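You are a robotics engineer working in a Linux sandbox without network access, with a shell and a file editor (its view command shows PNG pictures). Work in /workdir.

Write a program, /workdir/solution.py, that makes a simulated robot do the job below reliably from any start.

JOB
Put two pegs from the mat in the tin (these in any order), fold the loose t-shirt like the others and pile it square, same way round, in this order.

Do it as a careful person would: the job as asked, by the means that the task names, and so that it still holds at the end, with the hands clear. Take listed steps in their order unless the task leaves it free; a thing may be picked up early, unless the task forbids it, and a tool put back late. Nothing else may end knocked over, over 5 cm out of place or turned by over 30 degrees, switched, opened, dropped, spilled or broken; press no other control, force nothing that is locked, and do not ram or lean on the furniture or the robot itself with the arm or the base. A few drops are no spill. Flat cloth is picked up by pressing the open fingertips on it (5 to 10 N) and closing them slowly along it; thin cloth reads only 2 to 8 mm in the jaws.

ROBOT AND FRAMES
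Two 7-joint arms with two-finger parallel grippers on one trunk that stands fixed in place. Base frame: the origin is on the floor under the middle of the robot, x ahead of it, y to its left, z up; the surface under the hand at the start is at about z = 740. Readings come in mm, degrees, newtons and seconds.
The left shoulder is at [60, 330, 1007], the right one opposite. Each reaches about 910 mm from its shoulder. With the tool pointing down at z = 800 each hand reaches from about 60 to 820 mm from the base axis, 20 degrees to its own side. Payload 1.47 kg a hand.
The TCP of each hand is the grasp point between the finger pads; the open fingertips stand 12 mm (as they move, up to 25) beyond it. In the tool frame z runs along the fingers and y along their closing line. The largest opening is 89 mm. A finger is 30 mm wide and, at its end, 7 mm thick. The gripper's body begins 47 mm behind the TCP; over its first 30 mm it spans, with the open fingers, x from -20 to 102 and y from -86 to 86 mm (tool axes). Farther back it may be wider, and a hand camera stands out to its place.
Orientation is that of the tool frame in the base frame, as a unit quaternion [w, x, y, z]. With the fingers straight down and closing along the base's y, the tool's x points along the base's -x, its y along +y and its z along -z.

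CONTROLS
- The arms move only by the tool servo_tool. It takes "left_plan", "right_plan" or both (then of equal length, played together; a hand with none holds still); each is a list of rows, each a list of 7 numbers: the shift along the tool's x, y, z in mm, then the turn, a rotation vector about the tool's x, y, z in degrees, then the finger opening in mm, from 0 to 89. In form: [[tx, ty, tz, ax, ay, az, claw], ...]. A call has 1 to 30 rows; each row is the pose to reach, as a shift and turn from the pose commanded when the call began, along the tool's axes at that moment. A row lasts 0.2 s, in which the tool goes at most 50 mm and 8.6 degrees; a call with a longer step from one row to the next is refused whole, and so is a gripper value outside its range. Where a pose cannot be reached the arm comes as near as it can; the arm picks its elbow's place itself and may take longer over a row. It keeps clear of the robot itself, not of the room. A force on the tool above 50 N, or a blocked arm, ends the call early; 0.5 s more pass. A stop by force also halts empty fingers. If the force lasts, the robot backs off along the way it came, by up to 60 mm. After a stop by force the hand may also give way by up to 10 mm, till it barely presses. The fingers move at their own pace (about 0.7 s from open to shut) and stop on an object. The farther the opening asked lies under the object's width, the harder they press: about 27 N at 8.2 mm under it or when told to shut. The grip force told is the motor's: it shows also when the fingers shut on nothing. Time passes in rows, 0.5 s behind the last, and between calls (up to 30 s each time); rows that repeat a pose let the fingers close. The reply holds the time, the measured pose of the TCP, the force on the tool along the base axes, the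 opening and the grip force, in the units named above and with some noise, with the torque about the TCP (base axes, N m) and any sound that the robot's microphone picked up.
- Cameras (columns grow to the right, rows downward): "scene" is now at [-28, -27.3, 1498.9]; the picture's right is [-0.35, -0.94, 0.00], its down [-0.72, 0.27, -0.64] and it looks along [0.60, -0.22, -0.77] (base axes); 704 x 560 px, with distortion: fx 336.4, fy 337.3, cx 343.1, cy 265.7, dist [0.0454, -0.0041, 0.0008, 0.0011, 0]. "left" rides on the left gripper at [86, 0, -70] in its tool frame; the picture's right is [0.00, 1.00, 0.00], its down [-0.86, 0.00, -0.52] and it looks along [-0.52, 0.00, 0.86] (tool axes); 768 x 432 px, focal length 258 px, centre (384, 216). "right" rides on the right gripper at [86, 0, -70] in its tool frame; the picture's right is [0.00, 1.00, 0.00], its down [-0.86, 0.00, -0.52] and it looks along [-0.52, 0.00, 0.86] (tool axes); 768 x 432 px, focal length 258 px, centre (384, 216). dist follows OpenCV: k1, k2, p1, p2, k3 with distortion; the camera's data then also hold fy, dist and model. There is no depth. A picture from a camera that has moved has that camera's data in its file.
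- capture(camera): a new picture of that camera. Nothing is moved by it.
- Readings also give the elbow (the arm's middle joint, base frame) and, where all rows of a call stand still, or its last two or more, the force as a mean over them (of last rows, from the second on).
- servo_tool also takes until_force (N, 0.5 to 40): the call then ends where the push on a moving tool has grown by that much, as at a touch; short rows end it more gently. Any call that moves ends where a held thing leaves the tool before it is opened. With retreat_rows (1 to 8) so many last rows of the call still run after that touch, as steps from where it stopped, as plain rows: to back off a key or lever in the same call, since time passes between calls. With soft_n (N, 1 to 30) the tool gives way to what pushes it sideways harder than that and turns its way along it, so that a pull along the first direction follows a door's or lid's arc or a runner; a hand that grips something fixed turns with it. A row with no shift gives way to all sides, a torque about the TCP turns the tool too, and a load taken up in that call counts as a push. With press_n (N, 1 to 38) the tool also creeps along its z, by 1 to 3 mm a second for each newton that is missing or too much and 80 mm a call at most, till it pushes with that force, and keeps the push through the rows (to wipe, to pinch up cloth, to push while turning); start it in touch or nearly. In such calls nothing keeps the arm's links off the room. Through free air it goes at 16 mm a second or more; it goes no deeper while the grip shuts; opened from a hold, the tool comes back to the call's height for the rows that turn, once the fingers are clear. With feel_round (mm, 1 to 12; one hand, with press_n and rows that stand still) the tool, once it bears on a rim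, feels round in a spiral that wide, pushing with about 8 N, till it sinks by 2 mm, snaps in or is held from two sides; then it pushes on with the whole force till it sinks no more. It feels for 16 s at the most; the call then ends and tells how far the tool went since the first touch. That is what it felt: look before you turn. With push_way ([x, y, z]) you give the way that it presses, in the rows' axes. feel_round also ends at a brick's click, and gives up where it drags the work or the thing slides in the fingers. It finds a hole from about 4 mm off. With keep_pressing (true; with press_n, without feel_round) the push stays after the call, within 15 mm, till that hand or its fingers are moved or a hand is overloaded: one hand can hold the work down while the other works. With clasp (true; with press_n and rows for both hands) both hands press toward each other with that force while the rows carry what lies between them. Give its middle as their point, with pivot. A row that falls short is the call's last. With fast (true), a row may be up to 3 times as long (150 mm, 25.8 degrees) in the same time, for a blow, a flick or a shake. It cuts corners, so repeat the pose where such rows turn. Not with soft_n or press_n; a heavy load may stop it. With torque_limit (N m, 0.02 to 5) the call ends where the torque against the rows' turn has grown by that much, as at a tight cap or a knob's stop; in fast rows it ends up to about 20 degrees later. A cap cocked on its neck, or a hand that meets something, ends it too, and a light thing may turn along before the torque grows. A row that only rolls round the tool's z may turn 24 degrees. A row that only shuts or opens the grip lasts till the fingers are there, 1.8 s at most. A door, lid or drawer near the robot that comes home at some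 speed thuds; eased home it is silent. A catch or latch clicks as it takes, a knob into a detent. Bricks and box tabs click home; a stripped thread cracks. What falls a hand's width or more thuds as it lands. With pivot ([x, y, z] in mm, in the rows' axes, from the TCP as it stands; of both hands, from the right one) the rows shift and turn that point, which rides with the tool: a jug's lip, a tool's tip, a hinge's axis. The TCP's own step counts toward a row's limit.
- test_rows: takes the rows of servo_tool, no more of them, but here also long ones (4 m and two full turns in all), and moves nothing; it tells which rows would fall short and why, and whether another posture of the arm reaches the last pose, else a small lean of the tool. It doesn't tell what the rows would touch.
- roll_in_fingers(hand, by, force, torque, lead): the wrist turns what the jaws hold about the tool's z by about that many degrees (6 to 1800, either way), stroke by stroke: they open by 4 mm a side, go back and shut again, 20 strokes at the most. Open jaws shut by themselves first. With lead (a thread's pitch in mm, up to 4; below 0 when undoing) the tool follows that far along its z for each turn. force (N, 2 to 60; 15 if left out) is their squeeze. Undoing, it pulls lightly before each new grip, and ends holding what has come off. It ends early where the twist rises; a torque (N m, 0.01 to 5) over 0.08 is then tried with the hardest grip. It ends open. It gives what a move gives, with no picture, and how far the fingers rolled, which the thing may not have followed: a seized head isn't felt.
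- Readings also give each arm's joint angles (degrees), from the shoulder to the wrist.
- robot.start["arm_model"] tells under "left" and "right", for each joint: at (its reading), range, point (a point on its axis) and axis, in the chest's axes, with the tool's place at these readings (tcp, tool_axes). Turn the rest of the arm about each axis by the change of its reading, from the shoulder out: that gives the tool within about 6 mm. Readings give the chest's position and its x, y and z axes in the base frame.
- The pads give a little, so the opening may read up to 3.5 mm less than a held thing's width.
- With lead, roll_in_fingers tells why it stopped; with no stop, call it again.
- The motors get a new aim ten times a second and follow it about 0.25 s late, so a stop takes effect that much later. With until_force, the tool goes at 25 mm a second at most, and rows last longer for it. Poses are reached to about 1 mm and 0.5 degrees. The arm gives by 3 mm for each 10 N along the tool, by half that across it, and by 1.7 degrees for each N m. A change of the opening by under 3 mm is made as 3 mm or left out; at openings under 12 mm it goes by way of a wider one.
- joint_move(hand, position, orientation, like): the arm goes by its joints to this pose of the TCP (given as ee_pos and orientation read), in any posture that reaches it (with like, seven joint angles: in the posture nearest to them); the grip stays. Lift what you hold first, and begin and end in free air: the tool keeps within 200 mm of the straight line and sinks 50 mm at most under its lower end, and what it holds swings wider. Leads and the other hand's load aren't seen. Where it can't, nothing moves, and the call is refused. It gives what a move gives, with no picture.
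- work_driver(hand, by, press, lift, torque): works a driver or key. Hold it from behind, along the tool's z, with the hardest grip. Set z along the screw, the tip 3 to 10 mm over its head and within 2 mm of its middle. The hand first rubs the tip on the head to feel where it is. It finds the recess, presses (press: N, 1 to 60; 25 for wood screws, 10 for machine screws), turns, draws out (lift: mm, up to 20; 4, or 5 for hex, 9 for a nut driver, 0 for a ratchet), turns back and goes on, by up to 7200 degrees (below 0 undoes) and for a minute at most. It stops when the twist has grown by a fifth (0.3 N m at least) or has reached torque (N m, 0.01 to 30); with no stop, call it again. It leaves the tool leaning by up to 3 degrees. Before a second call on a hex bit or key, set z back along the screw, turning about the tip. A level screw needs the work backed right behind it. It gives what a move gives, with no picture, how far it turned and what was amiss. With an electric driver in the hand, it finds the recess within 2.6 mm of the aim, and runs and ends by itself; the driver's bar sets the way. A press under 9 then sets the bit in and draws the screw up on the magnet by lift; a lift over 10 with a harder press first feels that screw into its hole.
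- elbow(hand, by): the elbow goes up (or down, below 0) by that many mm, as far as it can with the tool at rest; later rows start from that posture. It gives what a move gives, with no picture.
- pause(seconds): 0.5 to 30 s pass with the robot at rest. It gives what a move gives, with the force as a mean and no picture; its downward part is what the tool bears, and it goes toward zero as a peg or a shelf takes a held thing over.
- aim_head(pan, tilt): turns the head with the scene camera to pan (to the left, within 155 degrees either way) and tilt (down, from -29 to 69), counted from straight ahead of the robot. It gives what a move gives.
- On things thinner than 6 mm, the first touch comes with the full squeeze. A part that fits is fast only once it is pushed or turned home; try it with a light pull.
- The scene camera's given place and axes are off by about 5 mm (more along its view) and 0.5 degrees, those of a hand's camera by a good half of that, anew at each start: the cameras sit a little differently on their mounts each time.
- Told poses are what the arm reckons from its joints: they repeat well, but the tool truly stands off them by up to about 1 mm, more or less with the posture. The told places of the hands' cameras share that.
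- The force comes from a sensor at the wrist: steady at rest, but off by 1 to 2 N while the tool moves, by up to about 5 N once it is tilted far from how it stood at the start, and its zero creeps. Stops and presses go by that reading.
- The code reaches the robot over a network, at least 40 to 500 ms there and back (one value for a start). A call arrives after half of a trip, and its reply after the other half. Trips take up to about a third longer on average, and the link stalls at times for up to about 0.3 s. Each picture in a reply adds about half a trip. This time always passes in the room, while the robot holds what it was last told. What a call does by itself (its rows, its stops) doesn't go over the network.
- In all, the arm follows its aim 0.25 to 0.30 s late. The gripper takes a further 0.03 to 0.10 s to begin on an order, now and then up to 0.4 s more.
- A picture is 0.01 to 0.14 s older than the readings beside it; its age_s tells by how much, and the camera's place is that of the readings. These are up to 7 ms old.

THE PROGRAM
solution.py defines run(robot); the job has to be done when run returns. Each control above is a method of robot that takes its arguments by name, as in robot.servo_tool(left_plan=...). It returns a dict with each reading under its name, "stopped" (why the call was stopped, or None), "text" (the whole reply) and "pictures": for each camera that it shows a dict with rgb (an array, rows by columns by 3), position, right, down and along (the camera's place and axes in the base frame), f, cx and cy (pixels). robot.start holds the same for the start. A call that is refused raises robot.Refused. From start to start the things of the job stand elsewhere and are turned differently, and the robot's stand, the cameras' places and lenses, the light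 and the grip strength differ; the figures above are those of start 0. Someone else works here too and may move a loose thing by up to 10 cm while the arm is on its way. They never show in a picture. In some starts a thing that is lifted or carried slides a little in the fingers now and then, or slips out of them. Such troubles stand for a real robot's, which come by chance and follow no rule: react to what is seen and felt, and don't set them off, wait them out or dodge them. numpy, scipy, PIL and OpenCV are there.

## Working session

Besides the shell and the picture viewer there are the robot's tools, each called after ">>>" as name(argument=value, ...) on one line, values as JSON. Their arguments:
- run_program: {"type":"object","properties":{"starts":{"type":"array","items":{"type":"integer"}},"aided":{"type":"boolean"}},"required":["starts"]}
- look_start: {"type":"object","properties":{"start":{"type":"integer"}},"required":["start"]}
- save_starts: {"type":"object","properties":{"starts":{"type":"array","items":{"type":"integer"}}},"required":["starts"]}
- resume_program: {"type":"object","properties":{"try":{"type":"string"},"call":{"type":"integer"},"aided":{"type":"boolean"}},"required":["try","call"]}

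Start 0 reads:
time: 0.0
left_ee_pos: [493.7, 8.1, 1078.3]
left_orientation: [0.001, -0.001, 1.0, 0.001]
left_ft_force: [0.0, 0.0, 0.0]
left_ft_torque: [0.0, 0.0, 0.0]
left_finger_gap: 88.8
left_grasp_force: 0.0
left_joint angles: [19.9, 13.3, 19.8, 82.9, -4.6, 84.5, -140.2]
left_elbow: [163.0, 274.0, 1280.9]
right_ee_pos: [437.9, -369.4, 1027.7]
right_orientation: [0.001, 0.001, 1.0, 0.0]
right_ft_force: [0.0, 0.0, 0.0]
right_ft_torque: [0.0, 0.0, 0.0]
right_finger_gap: 88.8
right_grasp_force: 0.1
right_joint angles: [-57.9, -27.6, 42.8, 125.5, 19.0, 76.2, 156.9]
right_elbow: [36.0, -225.0, 1284.0]
chest position: [-0.2, -0.1, 1007.1]
chest axes: [[1.0, 0.0, 0.0], [0.0, 1.0, 0.0], [0.0, 0.0, 1.0]]
head pan, tilt: [-20.2, 50.4]
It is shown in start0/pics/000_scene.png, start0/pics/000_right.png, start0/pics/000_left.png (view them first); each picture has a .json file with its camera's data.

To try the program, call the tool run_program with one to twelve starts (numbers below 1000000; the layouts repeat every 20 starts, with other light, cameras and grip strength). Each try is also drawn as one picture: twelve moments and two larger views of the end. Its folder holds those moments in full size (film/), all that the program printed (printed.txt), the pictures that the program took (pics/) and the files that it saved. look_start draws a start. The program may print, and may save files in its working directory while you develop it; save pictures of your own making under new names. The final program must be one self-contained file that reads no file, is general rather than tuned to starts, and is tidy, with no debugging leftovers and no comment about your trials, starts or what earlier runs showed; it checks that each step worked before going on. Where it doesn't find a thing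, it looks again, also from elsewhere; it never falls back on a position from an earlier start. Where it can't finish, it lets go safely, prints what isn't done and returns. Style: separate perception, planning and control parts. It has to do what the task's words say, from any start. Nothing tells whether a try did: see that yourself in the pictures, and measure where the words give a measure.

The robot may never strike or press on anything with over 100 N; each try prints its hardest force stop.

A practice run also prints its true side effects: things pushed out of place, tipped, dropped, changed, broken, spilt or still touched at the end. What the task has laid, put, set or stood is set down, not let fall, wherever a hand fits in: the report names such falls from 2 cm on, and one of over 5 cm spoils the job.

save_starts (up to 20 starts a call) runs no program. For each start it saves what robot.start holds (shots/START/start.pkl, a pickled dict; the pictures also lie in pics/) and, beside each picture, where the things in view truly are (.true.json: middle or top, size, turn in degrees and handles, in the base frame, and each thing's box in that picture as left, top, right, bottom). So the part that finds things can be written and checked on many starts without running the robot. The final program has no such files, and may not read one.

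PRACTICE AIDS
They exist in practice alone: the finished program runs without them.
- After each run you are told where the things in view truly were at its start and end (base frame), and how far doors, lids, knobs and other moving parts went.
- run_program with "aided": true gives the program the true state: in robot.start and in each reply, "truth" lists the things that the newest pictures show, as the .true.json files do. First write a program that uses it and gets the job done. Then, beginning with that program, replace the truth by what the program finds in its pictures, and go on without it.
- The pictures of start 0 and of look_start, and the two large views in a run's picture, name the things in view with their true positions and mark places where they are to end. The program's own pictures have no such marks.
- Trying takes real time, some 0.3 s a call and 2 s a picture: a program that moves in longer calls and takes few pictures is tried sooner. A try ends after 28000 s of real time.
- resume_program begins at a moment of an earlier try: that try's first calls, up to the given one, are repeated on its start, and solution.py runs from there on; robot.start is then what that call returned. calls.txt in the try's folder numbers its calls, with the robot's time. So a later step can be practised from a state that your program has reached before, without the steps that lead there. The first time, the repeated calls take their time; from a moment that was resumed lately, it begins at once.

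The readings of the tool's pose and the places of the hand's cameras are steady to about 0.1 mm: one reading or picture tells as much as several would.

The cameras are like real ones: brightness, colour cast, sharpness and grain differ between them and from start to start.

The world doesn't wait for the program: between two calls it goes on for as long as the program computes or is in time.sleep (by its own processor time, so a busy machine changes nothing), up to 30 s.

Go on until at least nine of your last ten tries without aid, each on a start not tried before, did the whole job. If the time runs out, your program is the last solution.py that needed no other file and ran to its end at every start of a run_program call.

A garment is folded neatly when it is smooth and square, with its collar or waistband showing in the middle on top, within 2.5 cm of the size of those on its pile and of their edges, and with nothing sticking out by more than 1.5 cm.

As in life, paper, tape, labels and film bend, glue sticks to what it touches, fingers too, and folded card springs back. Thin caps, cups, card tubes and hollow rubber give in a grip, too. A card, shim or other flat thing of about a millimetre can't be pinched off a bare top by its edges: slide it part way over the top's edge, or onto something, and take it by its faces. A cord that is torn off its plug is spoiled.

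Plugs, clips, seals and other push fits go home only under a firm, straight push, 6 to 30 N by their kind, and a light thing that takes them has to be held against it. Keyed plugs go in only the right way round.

```bash
cd /workdir && ls -laR . | head -50 && cat start0/pics/*.json && nproc && free -g && python3 -c "import cv2, scipy, numpy; print(cv2.__version__, scipy.__version__, numpy.__version__)"; pip list 2>/dev/null
```

```text
.:
total 16
drwxr-xr-x  4 agent agent 4096 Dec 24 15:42 .
drwxr-xr-x 22 root  root  4096 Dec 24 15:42 ..
drwxr-xr-x  2 agent agent 4096 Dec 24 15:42 pics
drwxr-xr-x  3 agent agent 4096 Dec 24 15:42 start0

./pics:
total 8
drwxr-xr-x 2 agent agent 4096 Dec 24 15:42 .
drwxr-xr-x 4 agent agent 4096 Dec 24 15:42 ..

./start0:
total 12
drwxr-xr-x 3 agent agent 4096 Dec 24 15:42 .
drwxr-xr-x 4 agent agent 4096 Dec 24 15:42 ..
drwxr-xr-x 2 agent agent 4096 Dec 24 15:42 pics

./start0/pics:
total 1288
drwxr-xr-x 2 agent agent   4096 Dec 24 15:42 .
drwxr-xr-x 3 agent agent   4096 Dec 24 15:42 ..
-rw-r--r-- 1 agent agent    191 Jan  1  1970 000_left.json
-rw-r--r-- 1 agent agent 404842 Jan  1  1970 000_left.png
-rw-r--r-- 1 agent agent    195 Jan  1  1970 000_right.json
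-rw-r--r-- 1 agent agent 415780 Jan  1  1970 000_right.png
-rw-r--r-- 1 agent agent    275 Jan  1  1970 000_scene.json
-rw-r--r-- 1 agent agent 472167 Jan  1  1970 000_scene.png
{"position": [407.3, 8.0, 1147.9], "right": [-0.0017, 1.0, 0.0018], "down": [0.8544, 0.0005, 0.5197], "along": [0.5197, 0.0024, -0.8544], "f": 258.5, "cx": 384.0, "cy": 216.0, "age_s": 0.096}{"position": [352.1, -370.2, 1097.1], "right": [0.0023, 1.0, 0.0007], "down": [0.8548, -0.0024, 0.5188], "along": [0.5188, -0.0005, -0.8549], "f": 258.5, "cx": 384.0, "cy": 216.0, "age_s": 0.084}{"position": [-28.0, -27.3, 1498.9], "right": [-0.3457, -0.9383, 0.0], "down": [-0.7231, 0.2664, -0.6372], "along": [0.5979, -0.2203, -0.7707], "f": 336.4, "cx": 343.1, "cy": 265.7, "fy": 337.3, "dist": [0.0454, -0.0041, 0.0008, 0.0011, 0], "model": "radial", "age_s": 0.079}2
               total        used        free      shared  buff/cache   available
Mem:               3           0           3           0           0           3
Swap:              0           0           0
4.12.0 1.16.1 2.3.5
```

View /workdir/start0/pics/000_scene.png

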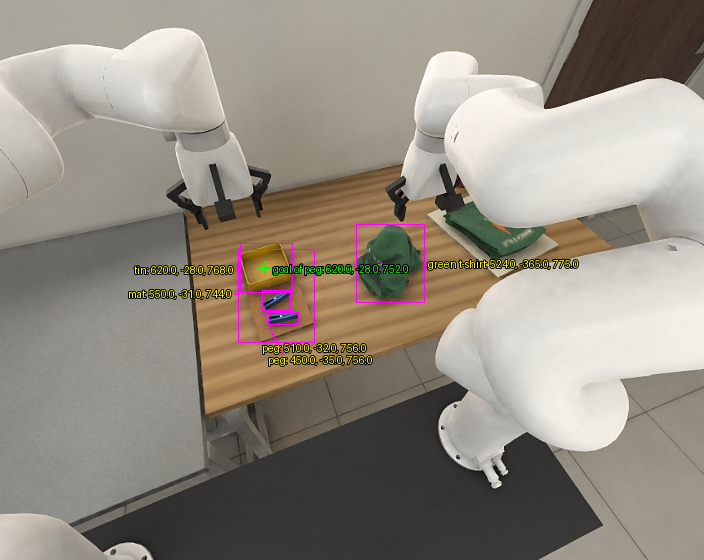

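View /workdir/start0/pics/000_right.png

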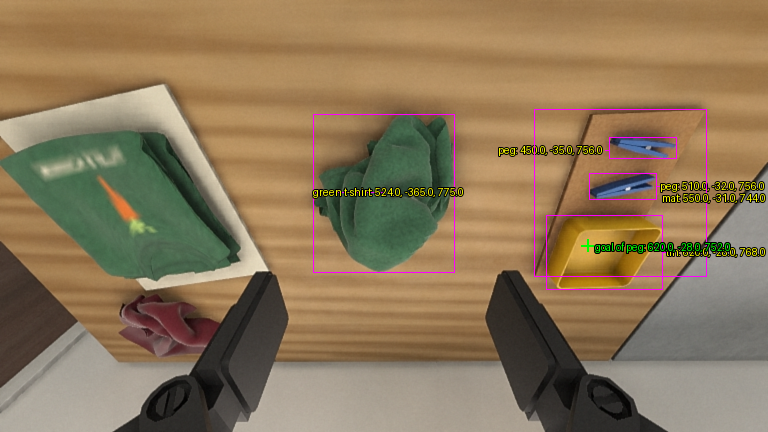

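View /workdir/start0/pics/000_left.png

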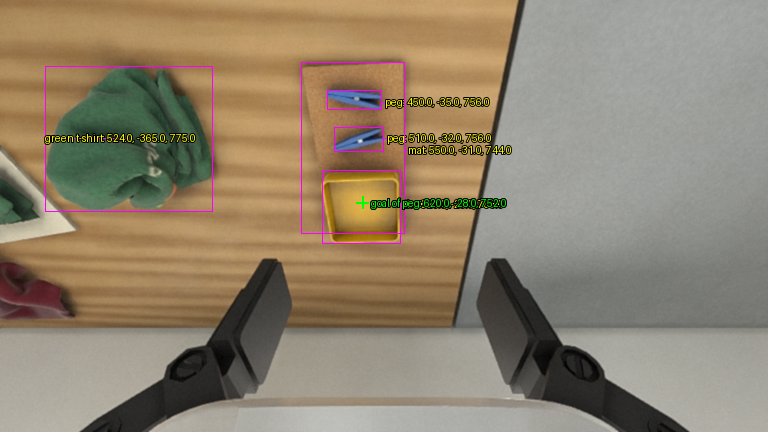

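>>> save_starts(starts=[0,1,2,3,4,5,6,7,8,9,10,11,12,13,14,15,16,17,18,19])

```text
shots/0: start.pkl, pics/000_scene.true.json, pics/000_right.true.json, pics/000_left.true.json
shots/1: start.pkl, pics/000_scene.true.json, pics/000_right.true.json, pics/000_left.true.json
shots/2: start.pkl, pics/000_scene.true.json, pics/000_right.true.json, pics/000_left.true.json
shots/3: start.pkl, pics/000_scene.true.json, pics/000_right.true.json, pics/000_left.true.json
shots/4: start.pkl, pics/000_scene.true.json, pics/000_right.true.json, pics/000_left.true.json
shots/5: start.pkl, pics/000_scene.true.json, pics/000_right.true.json, pics/000_left.true.json
shots/6: start.pkl, pics/000_scene.true.json, pics/000_right.true.json, pics/000_left.true.json
shots/7: start.pkl, pics/000_scene.true.json, pics/000_right.true.json, pics/000_left.true.json
shots/8: start.pkl, pics/000_scene.true.json, pics/000_right.true.json, pics/000_left.true.json
shots/9: start.pkl, pics/000_scene.true.json, pics/000_right.true.json, pics/000_left.true.json
shots/10: start.pkl, pics/000_scene.true.json, pics/000_right.true.json, pics/000_left.true.json
shots/11: start.pkl, pics/000_scene.true.json, pics/000_right.true.json, pics/000_left.true.json
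shots/12: start.pkl, pics/000_scene.true.json, pics/000_right.true.json, pics/000_left.true.json
shots/13: start.pkl, pics/000_scene.true.json, pics/000_right.true.json, pics/000_left.true.json
shots/14: start.pkl, pics/000_scene.true.json, pics/000_right.true.json, pics/000_left.true.json
shots/15: start.pkl, pics/000_scene.true.json, pics/000_right.true.json, pics/000_left.true.json
shots/16: start.pkl, pics/000_scene.true.json, pics/000_right.true.json, pics/000_left.true.json
shots/17: start.pkl, pics/000_scene.true.json, pics/000_right.true.json, pics/000_left.true.json
shots/18: start.pkl, pics/000_scene.true.json, pics/000_right.true.json, pics/000_left.true.json
shots/19: start.pkl, pics/000_scene.true.json, pics/000_right.true.json, pics/000_left.true.json
```

>>> look_start(start=1)

```text
time: 0.0
left_ee_pos: [384.5, 74.1, 1104.9]
left_orientation: [0.0, 0.0, 1.0, 0.0]
left_ft_force: [0.0, 0.0, 0.0]
left_ft_torque: [0.0, 0.0, 0.0]
left_finger_gap: 88.8
left_grasp_force: 0.0
left_joint angles: [39.8, -12.2, -1.3, 107.2, -0.2, 85.0, -141.5]
left_elbow: [53.1, 337.8, 1304.0]
right_ee_pos: [429.5, -410.8, 1074.3]
right_orientation: [0.001, -0.001, 1.0, 0.0]
right_ft_force: [0.0, 0.0, 0.0]
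right_ft_torque: [0.0, 0.0, 0.0]
right_finger_gap: 88.8
right_grasp_force: 0.1
right_joint angles: [-69.1, -29.8, 43.5, 118.2, 20.1, 84.6, 148.4]
right_elbow: [54.0, -211.9, 1280.0]
chest position: [-0.0, -0.3, 1007.0]
chest axes: [[1.0, 0.0004, 0.0], [-0.0004, 1.0, 0.0], [0.0, 0.0, 1.0]]
head pan, tilt: [-19.1, 52.0]
pictures: runs/002_start1/pics/000_scene.png, runs/002_start1/pics/000_right.png, runs/002_start1/pics/000_left.png
```

```bash
cd /workdir && ls shots/0 shots/0/pics && cat shots/0/pics/*.true.json && python3 -c "
import pickle
d=pickle.load(open('shots/0/start.pkl','rb'))
for k,v in d.items():
    if k=='pictures':
        for c,p in v.items(): print(c,{a:(b if a!='rgb' else b.shape) for a,b in p.items()})
    else: print(k,repr(v))
"
python3 -c "
from PIL import Image
for cam,(w,h) in (('scene',(704,560)),('right',(768,432))):
  for part in range(2):
    n=10
    cols=3 if cam=='scene' else 3
    im=Image.new('RGB',(w*cols,h*4))
    for i in range(n):
        im.paste(Image.open(f'shots/{part*10+i}/pics/000_{cam}.png'),((i%cols)*w,(i//cols)*h))
    im.save(f'pics/m_{cam}{part}.jpg',quality=90)
"
```

```text
shots/0:
pics
start.pkl

shots/0/pics:
000_left.json
000_left.png
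000_left.true.json
000_right.json
000_right.png
000_right.true.json
000_scene.json
000_scene.png
000_scene.true.json
{"time_s": 0.0, "things": [{"name": "peg", "centre": [510.0, -32.0, 756.0], "size": [74.0, 18.0, 16.0], "yaw": -74.0, "tilt": 0, "foot_top_z": [748.0, 764.0], "box": [334, 127, 383, 151]}, {"name": "tin", "top": [620.0, -28.0, 752.0], "size": [110.0, 110.0], "yaw": -88.0}, {"name": "peg", "centre": [450.0, -35.0, 756.0], "size": [74.0, 18.0, 16.0], "yaw": -99.0, "tilt": 0, "foot_top_z": [748.0, 764.0], "box": [327, 90, 381, 109]}, {"name": "green t-shirt", "centre": [524.0, -365.0, 775.0], "corners": [[415.0, -297.0, 744.0], [496.0, -465.0, 746.0], [622.0, -431.0, 750.0], [562.0, -280.0, 750.0]], "top_z": 867.0, "own_corners": [[443.0, -360.0, 742.0], [519.0, -342.0, 741.0], [541.0, -463.0, 741.0], [463.0, -292.0, 743.0]], "lies_open": 0.17, "neck": [615.0, -418.0, 741.0], "box": [45, 66, 212, 211]}, {"name": "mat", "centre": [550.0, -31.0, 744.0], "size": [140.0, 280.0, 8.0], "yaw": -88.0, "tilt": 0, "foot_top_z": [740.0, 748.0], "box": [301, 62, 404, 233]}, {"name": "tin", "centre": [620.0, -28.0, 768.0], "size": [120.0, 120.0, 40.0], "yaw": -88.0, "tilt": 0, "foot_top_z": [748.0, 788.0], "box": [322, 170, 400, 243]}]}{"time_s": 0.0, "things": [{"name": "peg", "centre": [510.0, -32.0, 756.0], "size": [74.0, 18.0, 16.0], "yaw": -74.0, "tilt": 0, "foot_top_z": [748.0, 764.0], "box": [589, 173, 656, 199]}, {"name": "tin", "top": [620.0, -28.0, 752.0], "size": [110.0, 110.0], "yaw": -88.0}, {"name": "peg", "centre": [450.0, -35.0, 756.0], "size": [74.0, 18.0, 16.0], "yaw": -99.0, "tilt": 0, "foot_top_z": [748.0, 764.0], "box": [609, 137, 676, 158]}, {"name": "green t-shirt", "centre": [524.0, -365.0, 775.0], "corners": [[415.0, -297.0, 744.0], [496.0, -465.0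, 746.0], [622.0, -431.0, 750.0], [562.0, -280.0, 750.0]], "top_z": 867.0, "own_corners": [[443.0, -360.0, 742.0], [519.0, -342.0, 741.0], [541.0, -463.0, 741.0], [463.0, -292.0, 743.0]], "lies_open": 0.17, "neck": [615.0, -418.0, 741.0], "box": [313, 114, 454, 272]}, {"name": "mat", "centre": [550.0, -31.0, 744.0], "size": [140.0, 280.0, 8.0], "yaw": -88.0, "tilt": 0, "foot_top_z": [740.0, 748.0], "box": [534, 109, 706, 276]}, {"name": "tin", "centre": [620.0, -28.0, 768.0], "size": [120.0, 120.0, 40.0], "yaw": -88.0, "tilt": 0, "foot_top_z": [748.0, 788.0], "box": [546, 215, 662, 289]}]}{"time_s": 0.0, "things": [{"name": "peg", "centre": [510.0, -32.0, 756.0], "size": [74.0, 18.0, 16.0], "yaw": -74.0, "tilt": 0, "foot_top_z": [748.0, 764.0], "box": [262, 290, 290, 310]}, {"name": "tin", "top": [620.0, -28.0, 752.0], "size": [110.0, 110.0], "yaw": -88.0}, {"name": "peg", "centre": [450.0, -35.0, 756.0], "size": [74.0, 18.0, 16.0], "yaw": -99.0, "tilt": 0, "foot_top_z": [748.0, 764.0], "box": [268, 312, 298, 324]}, {"name": "green t-shirt", "centre": [524.0, -365.0, 775.0], "corners": [[415.0, -297.0, 744.0], [496.0, -465.0, 746.0], [622.0, -431.0, 750.0], [562.0, -280.0, 750.0]], "top_z": 867.0, "own_corners": [[443.0, -360.0, 742.0], [519.0, -342.0, 741.0], [541.0, -463.0, 741.0], [463.0, -292.0, 743.0]], "lies_open": 0.17, "neck": [615.0, -418.0, 741.0], "box": [356, 224, 424, 302]}, {"name": "mat", "centre": [550.0, -31.0, 744.0], "size": [140.0, 280.0, 8.0], "yaw": -88.0, "tilt": 0, "foot_top_z": [740.0, 748.0], "box": [238, 249, 314, 342]}, {"name": "tin", "centre": [620.0, -28.0, 768.0], "size": [120.0, 120.0, 40.0], "yaw": -88.0, "tilt": 0, "foot_top_z": [748.0, 788.0], "box": [240, 243, 292, 292]}]}stopped None
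text 'time: 0.0\nleft_ee_pos: [493.7, 8.1, 1078.3]\nleft_orientation: [0.001, -0.001, 1.0, 0.001]\nleft_ft_force: [0.0, 0.0, 0.0]\nleft_ft_torque: [0.0, 0.0, 0.0]\nleft_finger_gap: 88.8\nleft_grasp_force: 0.0\nleft_joint angles: [19.9, 13.3, 19.8, 82.9, -4.6, 84.5, -140.2]\nleft_elbow: [163.0, 274.0, 1280.9]\nright_ee_pos: [437.9, -369.4, 1027.7]\nright_orientation: [0.001, 0.001, 1.0, 0.0]\nright_ft_force: [0.0, 0.0, 0.0]\nright_ft_torque: [0.0, 0.0, 0.0]\nright_finger_gap: 88.8\nright_grasp_force: 0.1\nright_joint angles: [-57.9, -27.6, 42.8, 125.5, 19.0, 76.2, 156.9]\nright_elbow: [36.0, -225.0, 1284.0]\nchest position: [-0.2, -0.1, 1007.1]\nchest axes: [[1.0, 0.0, 0.0], [0.0, 1.0, 0.0], [0.0, 0.0, 1.0]]\nhead pan, tilt: [-20.2, 50.4]'
time 0.0
left_ee_pos [493.7, 8.1, 1078.3]
left_orientation [0.001, -0.001, 1.0, 0.001]
left_ft_force [0.0, 0.0, 0.0]
left_ft_torque [0.0, 0.0, 0.0]
left_finger_gap 88.8
left_grasp_force 0.0
left_joint angles [19.9, 13.3, 19.8, 82.9, -4.6, 84.5, -140.2]
left_elbow [163.0, 274.0, 1280.9]
right_ee_pos [437.9, -369.4, 1027.7]
right_orientation [0.001, 0.001, 1.0, 0.0]
right_ft_force [0.0, 0.0, 0.0]
right_ft_torque [0.0, 0.0, 0.0]
right_finger_gap 88.8
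right_grasp_force 0.1
right_joint angles [-57.9, -27.6, 42.8, 125.5, 19.0, 76.2, 156.9]
right_elbow [36.0, -225.0, 1284.0]
chest position [-0.2, -0.1, 1007.1]
chest axes [[1.0, 0.0, 0.0], [0.0, 1.0, 0.0], [0.0, 0.0, 1.0]]
head pan, tilt [-20.2, 50.4]
scene {'position': array([ -28. ,  -27.3, 1498.9]), 'right': array([-0.3457, -0.9383,  0.    ]), 'down': array([-0.7231,  0.2664, -0.6372]), 'along': array([ 0.5979, -0.2203, -0.7707]), 'f': 336.4, 'cx': 343.1, 'cy': 265.7, 'fy': 337.3, 'dist': array([ 0.0454, -0.0041,  0.0008,  0.0011,  0.    ]), 'model': 'radial', 'age_s': 0.079, 'rgb': (560, 704, 3)}
right {'position': array([ 352.1, -370.2, 1097.1]), 'right': array([2.3e-03, 1.0e+00, 7.0e-04]), 'down': array([ 0.8548, -0.0024,  0.5188]), 'along': array([ 5.188e-01, -5.000e-04, -8.549e-01]), 'f': 258.5, 'cx': 384.0, 'cy': 216.0, 'age_s': 0.084, 'rgb': (432, 768, 3)}
left {'position': array([ 407.3,    8. , 1147.9]), 'right': array([-0.0017,  1.    ,  0.0018]), 'down': array([8.544e-01, 5.000e-04, 5.197e-01]), 'along': array([ 0.5197,  0.0024, -0.8544]), 'f': 258.5, 'cx': 384.0, 'cy': 216.0, 'age_s': 0.096, 'rgb': (432, 768, 3)}
arm_model {'left': {'at': [19.95, 13.34, 19.78, 82.87, -4.65, 84.52, -140.19], 'range': [[-175.0, 175.0], [-116.0, 118.0], [-175.0, 175.0], [-3.0, 181.0], [-175.0, 175.0], [-95.0, 178.0], [-175.0, 175.0]], 'point': [[60.0, 330.0, 0.0], [60.0, 330.0, 0.0], [123.6, 306.9, 285.1], [162.7, 273.8, 273.7], [434.7, 56.2, 318.2], [434.7, 56.2, 318.2], [493.4, 7.9, 221.2]], 'axis': [[0.0, 0.0, -1.0], [0.3411, 0.94, 0.0], [-0.2169, 0.0787, -0.973], [0.6306, 0.7722, -0.0781], [-0.7664, 0.6354, 0.0947], [0.6384, 0.7697, 0.0026], [-0.0022, -0.0015, 1.0]], 'slides': [False, False, False, False, False, False, False], 'tcp': [493.7, 8.1, 71.4], 'tool_axes': [[-1.0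, -0.0024, -0.0022], [-0.0024, 1.0, 0.0015], [0.0022, 0.0015, -1.0]]}, 'right': {'at': [-57.95, -27.64, 42.81, 125.49, 18.99, 76.24, 156.86], 'range': [[-175.0, 175.0], [-116.0, 118.0], [-175.0, 175.0], [-3.0, 181.0], [-175.0, 175.0], [-95.0, 178.0], [-175.0, 175.0]], 'point': [[60.0, -330.0, 0.0], [60.0, -330.0, 0.0], [-12.1, -214.8, 259.6], [36.2, -224.8, 277.4], [367.9, -339.7, 267.4], [367.9, -339.7, 267.4], [437.8, -369.7, 170.5]], 'axis': [[0.0, 0.0, 1.0], [0.8476, 0.5307, 0.0], [-0.2462, 0.3932, 0.8859], [0.3023, 0.8996, -0.3153], [0.8927, -0.3831, -0.2371], [0.3946, 0.9189, 0.0008], [0.0009, 0.0005, -1.0]], 'slides': [False, False, False, False, False, False, False], 'tcp': [437.9, -369.6, 20.7], 'tool_axes': [[-1.0, 0.0017, -0.0009], [0.0017, 1.0, 0.0005], [0.0009, 0.0005, -1.0]]}}
```

View /workdir/pics/m_scene0.jpg

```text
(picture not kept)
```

View /workdir/pics/m_right0.jpg

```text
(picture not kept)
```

View /workdir/pics/m_right1.jpg

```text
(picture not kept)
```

```bash
cd /workdir && python3 -c "
import json,pickle
for s in range(20):
    seen={}
    for c in ('scene','right','left'):
        t=json.load(open(f'shots/{s}/pics/000_{c}.true.json'))
        for th in t['things']:
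            th.pop('box',None)
            seen[json.dumps(th)]=th
    d=pickle.load(open(f'shots/{s}/start.pkl','rb'))
    print(s,'L',d['left_ee_pos'],'R',d['right_ee_pos'],d['right_joint angles'], 'f',d['pictures']['left']['f'],d['pictures']['right']['f'],d['pictures']['scene']['f'],d['pictures']['scene']['position'])
    for th in seen.values():
        if th['name']=='green t-shirt': print('    ',th['centre'],th['top_z'],th['own_corners'],th['neck'],th['lies_open'])
        elif 'centre' in th and s<6: print('    ',th['name'],th['centre'],th['size'],th['yaw'])
"
mkdir -p dev; cat > dev/geo.py <<'E'
import numpy as np, cv2, pickle, json
from PIL import Image
def cam_project(p,P):
    P=np.asarray(P,float)
    d=P-np.asarray(p['position'])
    x=d@np.asarray(p['right']);y=d@np.asarray(p['down']);z=d@np.asarray(p['along'])
    z=np.where(z<1,np.nan,z)
    x=x/z;y=y/z
    if 'dist' in p:
        k1,k2,p1,p2,k3=p['dist'];r2=x*x+y*y
        k=1+k1*r2+k2*r2*r2+k3*r2**3
        x,y=x*k+2*p1*x*y+p2*(r2+2*x*x),y*k+p1*(r2+2*y*y)+2*p2*x*y
        x=np.where(r2>4,np.nan,x)
    return np.stack([x*p['f']+p['cx'],y*p.get('fy',p['f'])+p['cy']],-1)
def top(p,z=740,xr=(150,1000),yr=(-1100,900),res=1.5):
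    xs=np.arange(xr[1],xr[0],-res);ys=np.arange(yr[1],yr[0],-res)
    X,Y=np.meshgrid(xs,ys,indexing='ij')
    uv=np.nan_to_num(cam_project(p,np.stack([X,Y,np.full_like(X,z)],-1)),nan=-10).astype(np.float32)
    return cv2.remap(np.ascontiguousarray(p['rgb']),uv[...,0],uv[...,1],cv2.INTER_LINEAR)
def grid(im,xr=(150,1000),yr=(-1100,900),res=1.5,step=100):
    im=im.copy()
    for x in range(int(np.ceil(xr[0]/step)*step),int(xr[1]),step):
        r=int((xr[1]-x)/res);cv2.line(im,(0,r),(12,r),(255,255,0),1);cv2.putText(im,str(x),(14,r+4),0,0.4,(255,255,0),1)
        for y in range(int(np.ceil(yr[0]/step)*step),int(yr[1]),step):
            c=int((yr[1]-y)/res);cv2.circle(im,(c,r),1,(255,255,0),-1)
    for y in range(int(np.ceil(yr[0]/step)*step),int(yr[1]),step):
        c=int((yr[1]-y)/res);cv2.putText(im,str(y),(c-15,12),0,0.4,(255,255,0),1)
    return im
def load(fn):
    p=json.load(open(fn.replace('.png','.json')));p['rgb']=np.array(Image.open(fn).convert('RGB'));return p
E
python3 -c "
import sys;sys.path.insert(0,'dev')
from geo import *
d=pickle.load(open('shots/6/start.pkl','rb'))
Image.fromarray(np.vstack([grid(top(d['pictures'][c])) for c in ('scene','right','left')])).save('pics/t.jpg',quality=90)
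"
```

```text
0 L [493.7, 8.1, 1078.3] R [437.9, -369.4, 1027.7] [-57.9, -27.6, 42.8, 125.5, 19.0, 76.2, 156.9] f 258.5 258.5 336.4 [ -28.   -27.3 1498.9]
     peg [510.0, -32.0, 756.0] [74.0, 18.0, 16.0] -74.0
     peg [450.0, -35.0, 756.0] [74.0, 18.0, 16.0] -99.0
     [524.0, -365.0, 775.0] 867.0 [[443.0, -360.0, 742.0], [519.0, -342.0, 741.0], [541.0, -463.0, 741.0], [463.0, -292.0, 743.0]] [615.0, -418.0, 741.0] 0.17
     mat [550.0, -31.0, 744.0] [140.0, 280.0, 8.0] -88.0
     tin [620.0, -28.0, 768.0] [120.0, 120.0, 40.0] -88.0
1 L [384.5, 74.1, 1104.9] R [429.5, -410.8, 1074.3] [-69.1, -29.8, 43.5, 118.2, 20.1, 84.6, 148.4] f 258.5 258.5 272.2 [ -29.   -25.2 1496.7]
     peg [388.0, 16.0, 756.0] [74.0, 18.0, 16.0] -123.0
     peg [444.0, -7.0, 756.0] [74.0, 18.0, 16.0] -98.0
     [524.0, -365.0, 775.0] 867.0 [[444.0, -360.0, 742.0], [519.0, -342.0, 741.0], [541.0, -463.0, 741.0], [463.0, -292.0, 743.0]] [615.0, -418.0, 741.0] 0.17
     mat [481.0, -22.0, 744.0] [140.0, 280.0, 8.0] -112.0
     tin [546.0, -48.0, 768.0] [120.0, 120.0, 40.0] -112.0
2 L [390.6, -24.6, 1092.0] R [461.6, -443.3, 1061.5] [-65.8, -17.4, 43.1, 113.9, 12.0, 79.2, 153.6] f 258.5 258.5 299.7 [ -28.8  -32.7 1500.7]
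     peg [456.0, -111.0, 756.0] [74.0, 18.0, 16.0] -98.0
     peg [516.0, -109.0, 756.0] [74.0, 18.0, 16.0] -73.0
     [524.0, -365.0, 775.0] 867.0 [[444.0, -360.0, 742.0], [519.0, -342.0, 741.0], [541.0, -463.0, 741.0], [463.0, -292.0, 743.0]] [615.0, -418.0, 741.0] 0.17
     mat [556.0, -107.0, 744.0] [140.0, 280.0, 8.0] -87.0
     tin [626.0, -103.0, 768.0] [120.0, 120.0, 40.0] -87.0
3 L [385.3, 68.4, 1083.8] R [413.3, -393.9, 1023.0] [-58.4, -31.3, 38.9, 129.6, 19.5, 76.5, 151.4] f 258.5 258.5 317.5 [ -30.8  -30.2 1496.7]
     peg [483.0, 3.0, 756.0] [74.0, 18.0, 16.0] -83.0
     peg [424.0, 11.0, 756.0] [74.0, 18.0, 16.0] -108.0
     [524.0, -365.0, 775.0] 867.0 [[443.0, -360.0, 742.0], [519.0, -342.0, 741.0], [541.0, -463.0, 741.0], [463.0, -292.0, 743.0]] [615.0, -418.0, 741.0] 0.17
     mat [523.0, -2.0, 744.0] [140.0, 280.0, 8.0] -97.0
     tin [592.0, -11.0, 768.0] [120.0, 120.0, 40.0] -97.0
4 L [462.1, -24.9, 1092.1] R [419.6, -392.2, 1104.4] [-62.1, -29.9, 38.4, 115.0, 18.0, 89.2, 152.1] f 258.5 258.5 264.6 [ -28.   -22.4 1496.6]
     peg [388.0, -92.0, 756.0] [74.0, 18.0, 16.0] -72.0
     peg [441.0, -64.0, 756.0] [74.0, 18.0, 16.0] -47.0
     [506.0, -385.0, 775.0] 867.0 [[587.0, -390.0, 742.0], [511.0, -408.0, 741.0], [489.0, -287.0, 741.0], [567.0, -458.0, 743.0]] [415.0, -332.0, 741.0] 0.17
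     tin [537.0, -11.0, 768.0] [120.0, 120.0, 40.0] -61.0
     mat [476.0, -45.0, 744.0] [140.0, 280.0, 8.0] -61.0
5 L [390.1, 32.6, 1086.6] R [434.1, -307.4, 1020.5] [66.2, -34.8, -49.9, 126.8, -26.5, 78.6, -152.5] f 258.5 258.5 300.8 [ -31.3  -28.7 1495.3]
     peg [389.0, 30.0, 756.0] [74.0, 18.0, 16.0] -106.0
     peg [449.0, 25.0, 756.0] [74.0, 18.0, 16.0] -81.0
     [524.0, -365.0, 775.0] 867.0 [[444.0, -360.0, 742.0], [519.0, -342.0, 741.0], [541.0, -463.0, 741.0], [463.0, -292.0, 743.0]] [615.0, -418.0, 741.0] 0.17
     mat [489.0, 21.0, 744.0] [140.0, 280.0, 8.0] -95.0
     tin [558.0, 15.0, 768.0] [120.0, 120.0, 40.0] -95.0
6 L [463.0, 0.3, 1096.3] R [364.7, -284.6, 1083.7] [71.4, -48.9, -38.8, 125.7, -28.3, 95.4, -139.4] f 258.5 258.5 311.2 [ -30.2  -36.8 1501.5]
     [506.0, -385.0, 775.0] 867.0 [[587.0, -389.0, 742.0], [511.0, -408.0, 741.0], [490.0, -287.0, 741.0], [567.0, -458.0, 743.0]] [415.0, -332.0, 741.0] 0.17
7 L [453.9, 88.7, 1051.5] R [474.2, -412.0, 1071.9] [-58.5, -15.3, 41.2, 111.3, 10.1, 80.5, 159.9] f 258.5 258.5 319.7 [ -30.1  -30.  1497.5]
     [506.0, -385.0, 775.0] 867.0 [[587.0, -390.0, 742.0], [511.0, -408.0, 741.0], [489.0, -287.0, 741.0], [567.0, -458.0, 743.0]] [415.0, -332.0, 741.0] 0.17
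8 L [460.8, 41.1, 986.2] R [386.3, -253.9, 1080.8] [74.7, -42.4, -41.3, 122.9, -26.4, 91.4, -139.1] f 258.5 258.5 316.5 [ -28.   -23.7 1497.3]
     [506.0, -385.0, 775.0] 867.0 [[587.0, -389.0, 742.0], [511.0, -408.0, 741.0], [490.0, -287.0, 741.0], [567.0, -458.0, 743.0]] [415.0, -332.0, 741.0] 0.17
9 L [390.0, 36.9, 1096.9] R [434.3, -471.1, 1037.2] [-81.3, -26.3, 50.1, 120.4, 20.3, 78.0, 141.2] f 258.5 258.5 333.7 [ -27.7  -25.8 1498.5]
     [506.0, -385.0, 775.0] 867.0 [[587.0, -389.0, 742.0], [511.0, -408.0, 741.0], [490.0, -287.0, 741.0], [567.0, -458.0, 743.0]] [415.0, -332.0, 741.0] 0.17
10 L [497.6, 29.7, 1022.5] R [434.3, -304.8, 1055.9] [61.9, -31.7, -45.0, 121.6, -21.9, 82.4, -155.4] f 258.5 258.5 344.6 [ -30.9  -31.6 1497.4]
     [524.0, -365.0, 775.0] 867.0 [[444.0, -360.0, 742.0], [519.0, -342.0, 741.0], [541.0, -463.0, 741.0], [463.0, -292.0, 743.0]] [615.0, -418.0, 741.0] 0.17
11 L [462.6, 5.6, 1086.5] R [427.9, -476.9, 1033.2] [-81.0, -26.5, 49.0, 121.6, 20.3, 77.4, 140.3] f 258.5 258.5 280.3 [ -28.7  -27.4 1498. ]
     [524.0, -365.0, 775.0] 867.0 [[444.0, -360.0, 742.0], [519.0, -342.0, 741.0], [541.0, -463.0, 741.0], [463.0, -292.0, 743.0]] [615.0, -418.0, 741.0] 0.17
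12 L [460.7, 37.0, 985.8] R [370.5, -277.8, 1099.1] [73.2, -46.9, -38.9, 122.1, -27.5, 96.8, -139.2] f 258.5 258.5 354.4 [ -31.1  -30.5 1496.6]
     [524.0, -365.0, 775.0] 867.0 [[444.0, -360.0, 742.0], [519.0, -342.0, 741.0], [541.0, -463.0, 741.0], [463.0, -292.0, 743.0]] [615.0, -418.0, 741.0] 0.17
13 L [390.2, 28.0, 1087.6] R [446.1, -459.7, 1005.8] [-75.1, -21.5, 49.5, 123.7, 17.1, 71.6, 146.8] f 258.5 258.5 298.6 [ -32.3  -37.2 1499. ]
     [506.0, -385.0, 775.0] 867.0 [[587.0, -389.0, 742.0], [511.0, -408.0, 741.0], [490.0, -287.0, 741.0], [567.0, -458.0, 743.0]] [415.0, -332.0, 741.0] 0.17
14 L [389.3, 41.3, 1062.5] R [460.8, -320.4, 1020.6] [68.5, -29.7, -55.3, 122.4, -24.7, 76.9, -157.0] f 258.5 258.5 370.3 [ -27.2  -26.4 1499.6]
     [506.0, -385.0, 775.0] 867.0 [[587.0, -389.0, 742.0], [511.0, -408.0, 741.0], [490.0, -287.0, 741.0], [567.0, -458.0, 743.0]] [415.0, -332.0, 741.0] 0.17
15 L [462.1, 25.8, 1049.2] R [381.3, -263.0, 1116.1] [74.6, -42.2, -39.3, 117.3, -25.5, 97.0, -139.9] f 258.5 258.5 353.3 [ -29.1  -24.2 1496.1]
     [506.0, -385.0, 775.0] 867.0 [[587.0, -389.0, 742.0], [511.0, -408.0, 741.0], [490.0, -287.0, 741.0], [567.0, -458.0, 743.0]] [415.0, -332.0, 741.0] 0.17
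16 L [487.4, 70.9, 986.2] R [434.1, -301.2, 1040.1] [63.7, -32.4, -46.6, 124.0, -23.3, 80.4, -154.0] f 258.5 258.5 286.0 [ -25.1  -30.6 1504.7]
     [524.0, -365.0, 775.0] 867.0 [[444.0, -360.0, 742.0], [519.0, -342.0, 741.0], [541.0, -463.0, 741.0], [463.0, -292.0, 743.0]] [615.0, -418.0, 741.0] 0.17
17 L [389.0, 43.0, 1086.4] R [358.0, -396.1, 1089.0] [-60.4, -41.9, 31.2, 126.1, 20.2, 91.3, 144.4] f 258.5 258.5 292.3 [ -29.3  -32.5 1500. ]
     [524.0, -365.0, 775.0] 867.0 [[444.0, -360.0, 742.0], [519.0, -342.0, 741.0], [541.0, -463.0, 741.0], [463.0, -292.0, 743.0]] [615.0, -418.0, 741.0] 0.17
18 L [518.9, 8.2, 1057.9] R [413.2, -483.7, 1087.7] [-74.8, -25.4, 40.2, 115.0, 16.1, 85.1, 141.2] f 258.5 258.5 318.1 [ -28.9  -26.  1497.1]
     [506.0, -385.0, 775.0] 867.0 [[587.0, -389.0, 742.0], [511.0, -408.0, 741.0], [490.0, -287.0, 741.0], [567.0, -458.0, 743.0]] [415.0, -332.0, 741.0] 0.17
19 L [389.4, 43.4, 1060.3] R [411.4, -418.0, 1079.8] [-71.1, -33.6, 41.8, 119.6, 21.7, 86.9, 144.2] f 258.5 258.5 367.2 [ -30.8  -31.4 1497.4]
     [524.0, -365.0, 775.0] 867.0 [[444.0, -360.0, 742.0], [519.0, -342.0, 741.0], [541.0, -463.0, 741.0], [463.0, -292.0, 743.0]] [615.0, -418.0, 741.0] 0.17
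```

View /workdir/pics/t.jpg

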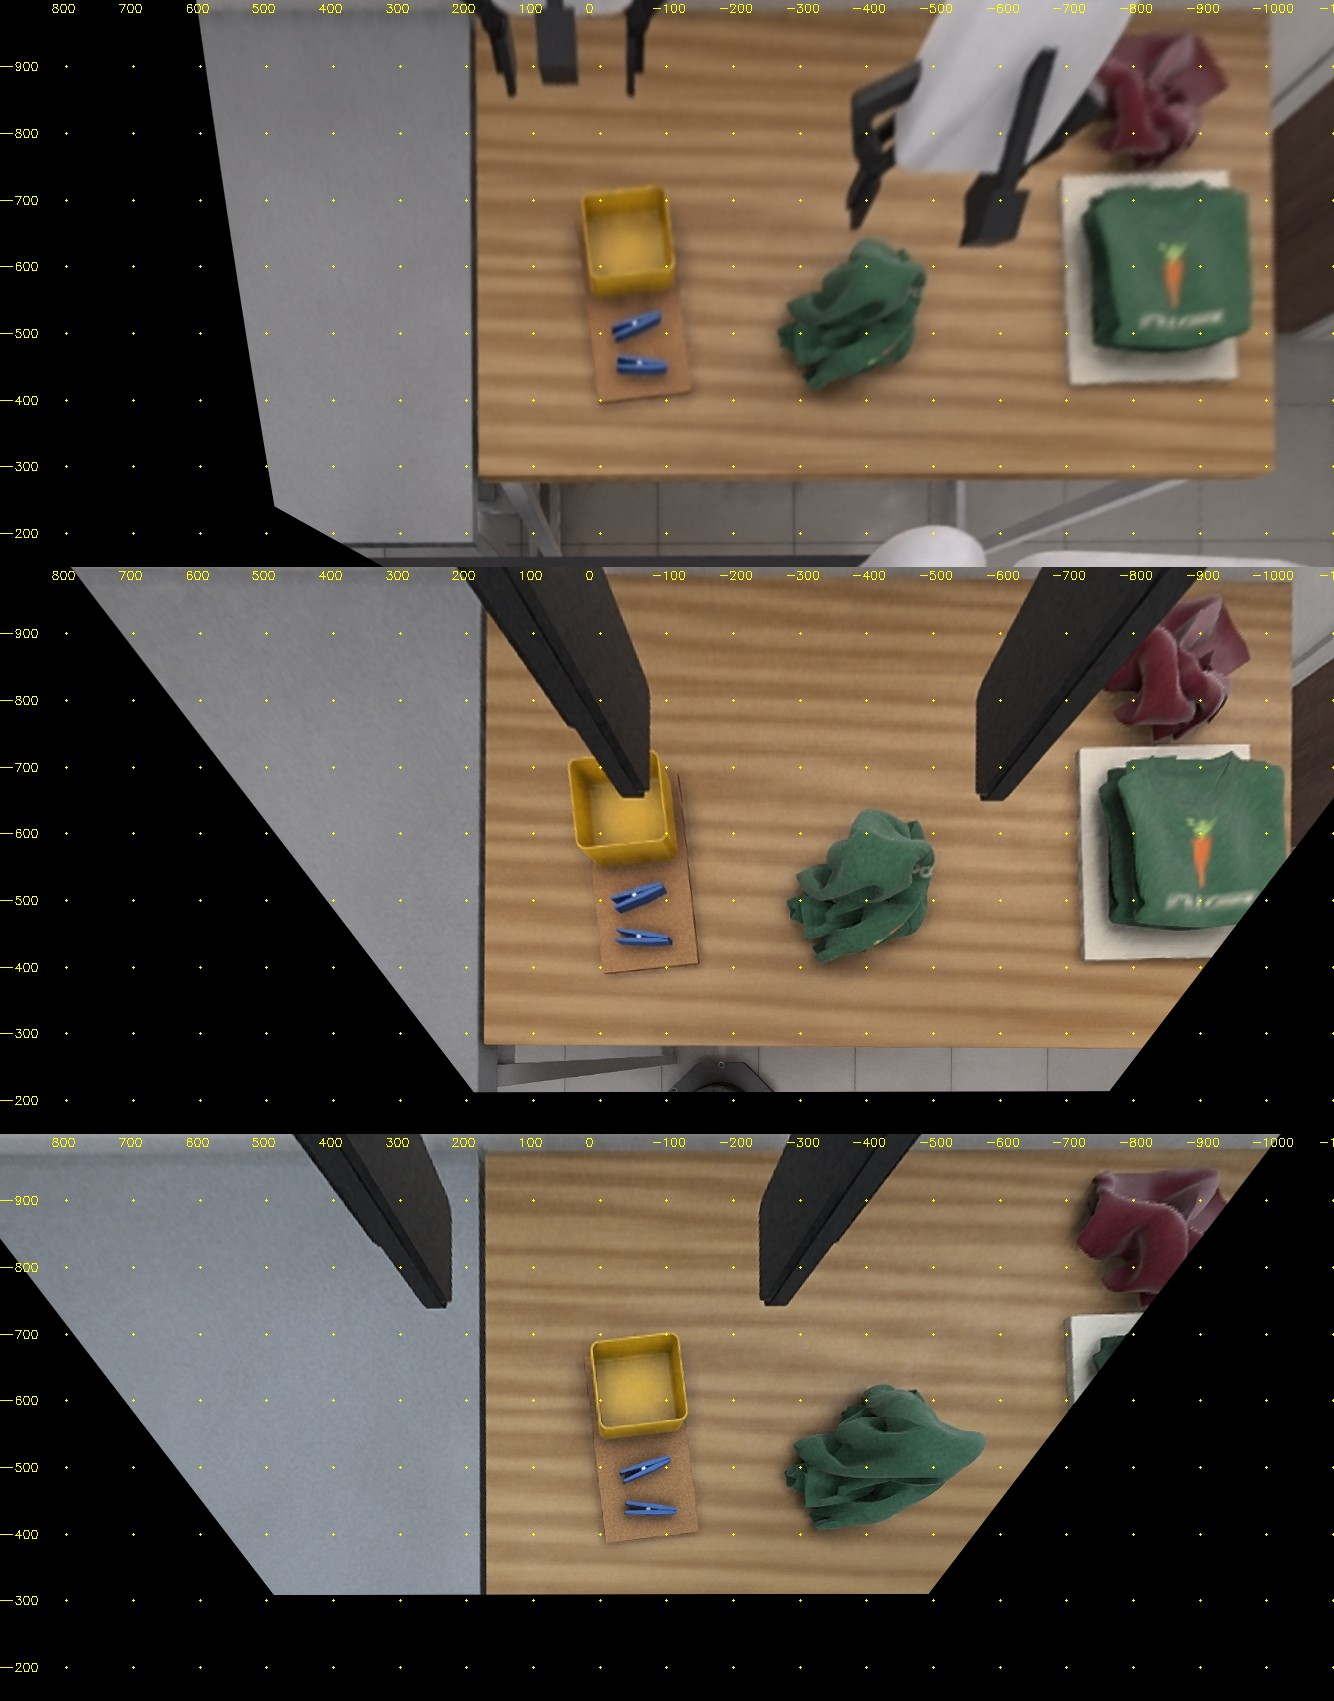

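```bash
cd /workdir && cat > dev/lib.py <<'E'
import time, math
import numpy as np, cv2
from scipy.spatial.transform import Rotation as Rot, Slerp
DOWN=np.array([[-1.,0,0],[0,1,0],[0,0,-1]])
def rz(a): return Rot.from_euler('z',a,degrees=True).as_matrix()
def tool(yaw=0,tilt=0,tdir=0):
    """fingers down, turned by yaw; fingertips leaning by tilt toward heading tdir"""
    t=math.radians(tdir)
    ax=np.array([math.sin(t),-math.cos(t),0])
    return Rot.from_rotvec(ax*math.radians(tilt)).as_matrix()@rz(yaw)@DOWN
def quat(R):
    q=Rot.from_matrix(R).as_quat();return [float(q[3]),float(q[0]),float(q[1]),float(q[2])]
class Bot:
    def __init__(s,robot):
        s.r=robot;s.last=robot.start;s.t0=time.time()
        s.claw={h:(89. if robot.start[h+'_grasp_force']<3 else 0.) for h in('left','right')}
    def pos(s,h): return np.array(s.last[h+'_ee_pos'],float)
    def rot(s,h):
        w,x,y,z=s.last[h+'_orientation'];return Rot.from_quat([x,y,z,w]).as_matrix()
    def note(s,tag,h=None):
        l=s.last
        for h in ([h] if h else ('left','right')):
            print(f"[{tag}] real {time.time()-s.t0:.0f} t {l['time']} {h} {l[h+'_ee_pos']} F {l[h+'_ft_force']} gap {l[h+'_finger_gap']} g {l[h+'_grasp_force']} q {l[h+'_joint angles']} stop {l['stopped']}")
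    def path(s,h,wps,step=45,ang=8):
        p,R,c=s.pos(h),s.rot(h),s.claw[h];out=[]
        for w in wps:
            p1=p if w.get('p') is None else np.array(w['p'],float)
            R1=R if w.get('R') is None else w['R'];c1=w.get('c',c)
            rv=Rot.from_matrix(R.T@R1).as_rotvec()
            n=w.get('n') or max(1,math.ceil(np.linalg.norm(p1-p)/w.get('step',step)),math.ceil(np.degrees(np.linalg.norm(rv))/ang))
            for i in range(1,n+1):
                u=i/n;out.append((p+(p1-p)*u,R@Rot.from_rotvec(rv*u).as_matrix(),c+(c1-c)*u))
            p,R,c=p1,R1,c1
        return out
    def rows(s,h,poses):
        p,R=s.pos(h),s.rot(h)
        return [[*map(float,R.T@(a-p)),*map(float,Rot.from_matrix(R.T@b).as_rotvec(degrees=True)),float(c)] for a,b,c in poses]
    def go(s,left=None,right=None,step=45,ang=8,**kw):
        P={h:s.path(h,w if isinstance(w,list) else [w],step,ang) for h,w in(('left',left),('right',right)) if w is not None}
        n=max(map(len,P.values()))
        for h in P: P[h]+= [P[h][-1]]*(n-len(P[h]))
        for i in range(0,n,30):
            s.last=s.r.servo_tool(**{h+'_plan':s.rows(h,P[h][i:i+30]) for h in P},**kw)
            for h in P: s.claw[h]=P[h][i:i+30][-1][2]
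            if s.last['stopped']: break
        return s.last
    def jm(s,h,p,R,like=None):
        kw={} if like is None else {'like':list(map(float,like))}
        s.last=s.r.joint_move(hand=h,position=list(map(float,p)),orientation=quat(R),**kw);return s.last
    def cap(s,c):
        r=s.r.capture(camera=c);s.lastcap=r
        return r['pictures'][c]
E
cat > solution.py <<'E'
import os,sys
def run(robot):
    print(os.getcwd(), os.listdir('.'), os.path.exists('/workdir/dev/lib.py'))
    sys.path.insert(0,'/workdir/dev')
    from lib import Bot,tool
    b=Bot(robot)
    b.go(right=dict(p=[500,-800,950],R=tool(0,-20,0)));b.note('pile')
    print(b.last['text'],list(b.last.get('pictures',{})))
    b.cap('right');print(b.lastcap['text'],list(b.lastcap))
    b.note('cap','right')
    b.cap('scene')
    b.go(right=dict(p=[530,-370,950],R=tool(0)));b.note('above','right')
    b.go(right=dict(p=[530,-370,800]));b.note('down','right')
    b.go(right=dict(c=0,n=5));b.note('shut','right')
    b.go(right=dict(p=[500,-300,1350]));b.note('up','right')
    b.cap('scene');b.cap('left');b.cap('right')
    b.note('end')
E
```

```text
(no output)
```

>>> run_program(starts=[0], aided=true)

```text
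start 0: the program ran to its end; ended at 17 s after 10 calls; force stops 0; side effects: te tee is still touched; picture: runs/003_start0/film.png
truly, at the start (base frame, mm): peg middle [510.0, -32.0, 756.0], turned -74.0 degrees; tin top [620.0, -28.0, 752.0], turned -88.0 degrees; peg middle [450.0, -35.0, 756.0], turned -99.0 degrees; green t-shirt middle [524.0, -365.0, 775.0], its own corners (two of the hem, then the upper outer ends) [[443.0, -360.0, 742.0], [519.0, -342.0, 741.0], [541.0, -463.0, 741.0], [463.0, -292.0, 743.0]], the middle of its top edge [615.0, -418.0, 741.0], 17% lying open; mat middle [550.0, -31.0, 744.0], turned -88.0 degrees; tin middle [620.0, -28.0, 768.0], turned -88.0 degrees
truly, at the end (base frame, mm): peg middle [510.0, -32.0, 756.0], turned -74.0 degrees; tin top [620.0, -28.0, 752.0], turned -88.0 degrees; peg middle [450.0, -35.0, 756.0], turned -99.0 degrees; green t-shirt middle [502.0, -306.0, 1224.0], its own corners (two of the hem, then the upper outer ends) [[435.0, -342.0, 1137.0], [490.0, -298.0, 1189.0], [544.0, -357.0, 1160.0], [480.0, -280.0, 1047.0]], the middle of its top edge [598.0, -354.0, 1199.0], 11% lying open; mat middle [550.0, -31.0, 744.0], turned -88.0 degrees; tin middle [620.0, -28.0, 768.0], turned -88.0 degrees
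/workdir/runs/003_start0 ['.link', 'solution.py', 'printed.txt', 'pics'] True
[pile] real 5 t 3.2 left [493.9, 8.1, 1078.3] F [0.4, 0.4, -0.3] gap 88.8 g 0.0 q [19.9, 13.3, 19.8, 82.9, -4.7, 84.5, -140.2] stop None
[pile] real 5 t 3.2 right [497.3, -786.6, 951.6] F [0.3, 0.2, -0.6] gap 88.8 g 0.2 q [-45.8, 62.4, 23.1, 23.9, -32.5, 110.7, 140.8] stop None
time: 3.2
left_ee_pos: [493.9, 8.1, 1078.3]
left_orientation: [0.001, -0.001, 1.0, 0.001]
left_ft_force: [0.4, 0.4, -0.3]
left_ft_torque: [-0.06, 0.04, 0.0]
left_finger_gap: 88.8
left_grasp_force: 0.0
left_joint angles: [19.9, 13.3, 19.8, 82.9, -4.7, 84.5, -140.2]
left_elbow: [163.0, 274.0, 1280.9]
right_ee_pos: [497.3, -786.6, 951.6]
right_orientation: [-0.168, 0.001, 0.986, 0.001]
right_ft_force: [0.3, 0.2, -0.6]
right_ft_torque: [-0.03, 0.04, 0.02]
right_finger_gap: 88.8
right_grasp_force: 0.2
right_joint angles: [-45.8, 62.4, 23.1, 23.9, -32.5, 110.7, 140.8]
right_elbow: [271.0, -518.2, 1100.1]
right hand out of reach, approached as far as the arm can: row 10 (row 10: the arm is stretched; short by 14.0 mm and 1.0 degrees)
right joints allow a turn about the tool's z of: [40.0, -320.0]
chest position: [-0.1, -0.1, 1007.1]
chest axes: [[1.0, -0.0001, -0.0001], [0.0001, 1.0, 0.0], [0.0001, 0.0, 1.0]]
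head pan, tilt: [-20.2, 50.4] []
taken ['stopped', 'text', 'taken', 'truth', 'pictures']
[cap] real 6 t 3.2 right [497.3, -786.6, 951.6] F [0.3, 0.2, -0.6] gap 88.8 g 0.2 q [-45.8, 62.4, 23.1, 23.9, -32.5, 110.7, 140.8] stop None
[above] real 13 t 6.8 right [529.4, -369.6, 949.7] F [0.3, 0.0, -0.2] gap 88.8 g 0.1 q [-41.1, 1.5, 36.5, 118.5, -0.9, 60.2, 175.5] stop None
[down] real 24 t 8.3 right [530.6, -369.6, 800.4] F [0.2, 0.1, 1.0] gap 88.8 g 0.0 q [-8.4, 15.6, 3.6, 127.7, -1.3, 36.7, 175.6] stop None
[shut] real 82 t 12.2 right [530.5, -369.6, 800.8] F [0.0, 0.4, 1.2] gap 17.1 g 27.2 q [-8.7, 15.5, 3.7, 127.8, -0.8, 36.6, 175.0] stop None
[up] real 178 t 16.6 right [502.4, -305.6, 1295.1] F [0.6, 0.1, -1.2] gap 16.8 g 27.0 q [20.0, 29.0, -61.3, 21.8, 38.9, 136.4, 171.6] stop None
[end] real 190 t 16.6 left [493.8, 7.8, 1078.3] F [0.1, 0.2, -0.2] gap 88.8 g 0.1 q [19.9, 13.3, 19.8, 82.9, -4.7, 84.5, -140.2] stop None
[end] real 190 t 16.6 right [502.4, -305.6, 1295.1] F [0.6, 0.1, -1.2] gap 16.8 g 27.0 q [20.0, 29.0, -61.3, 21.8, 38.9, 136.4, 171.6] stop None
```

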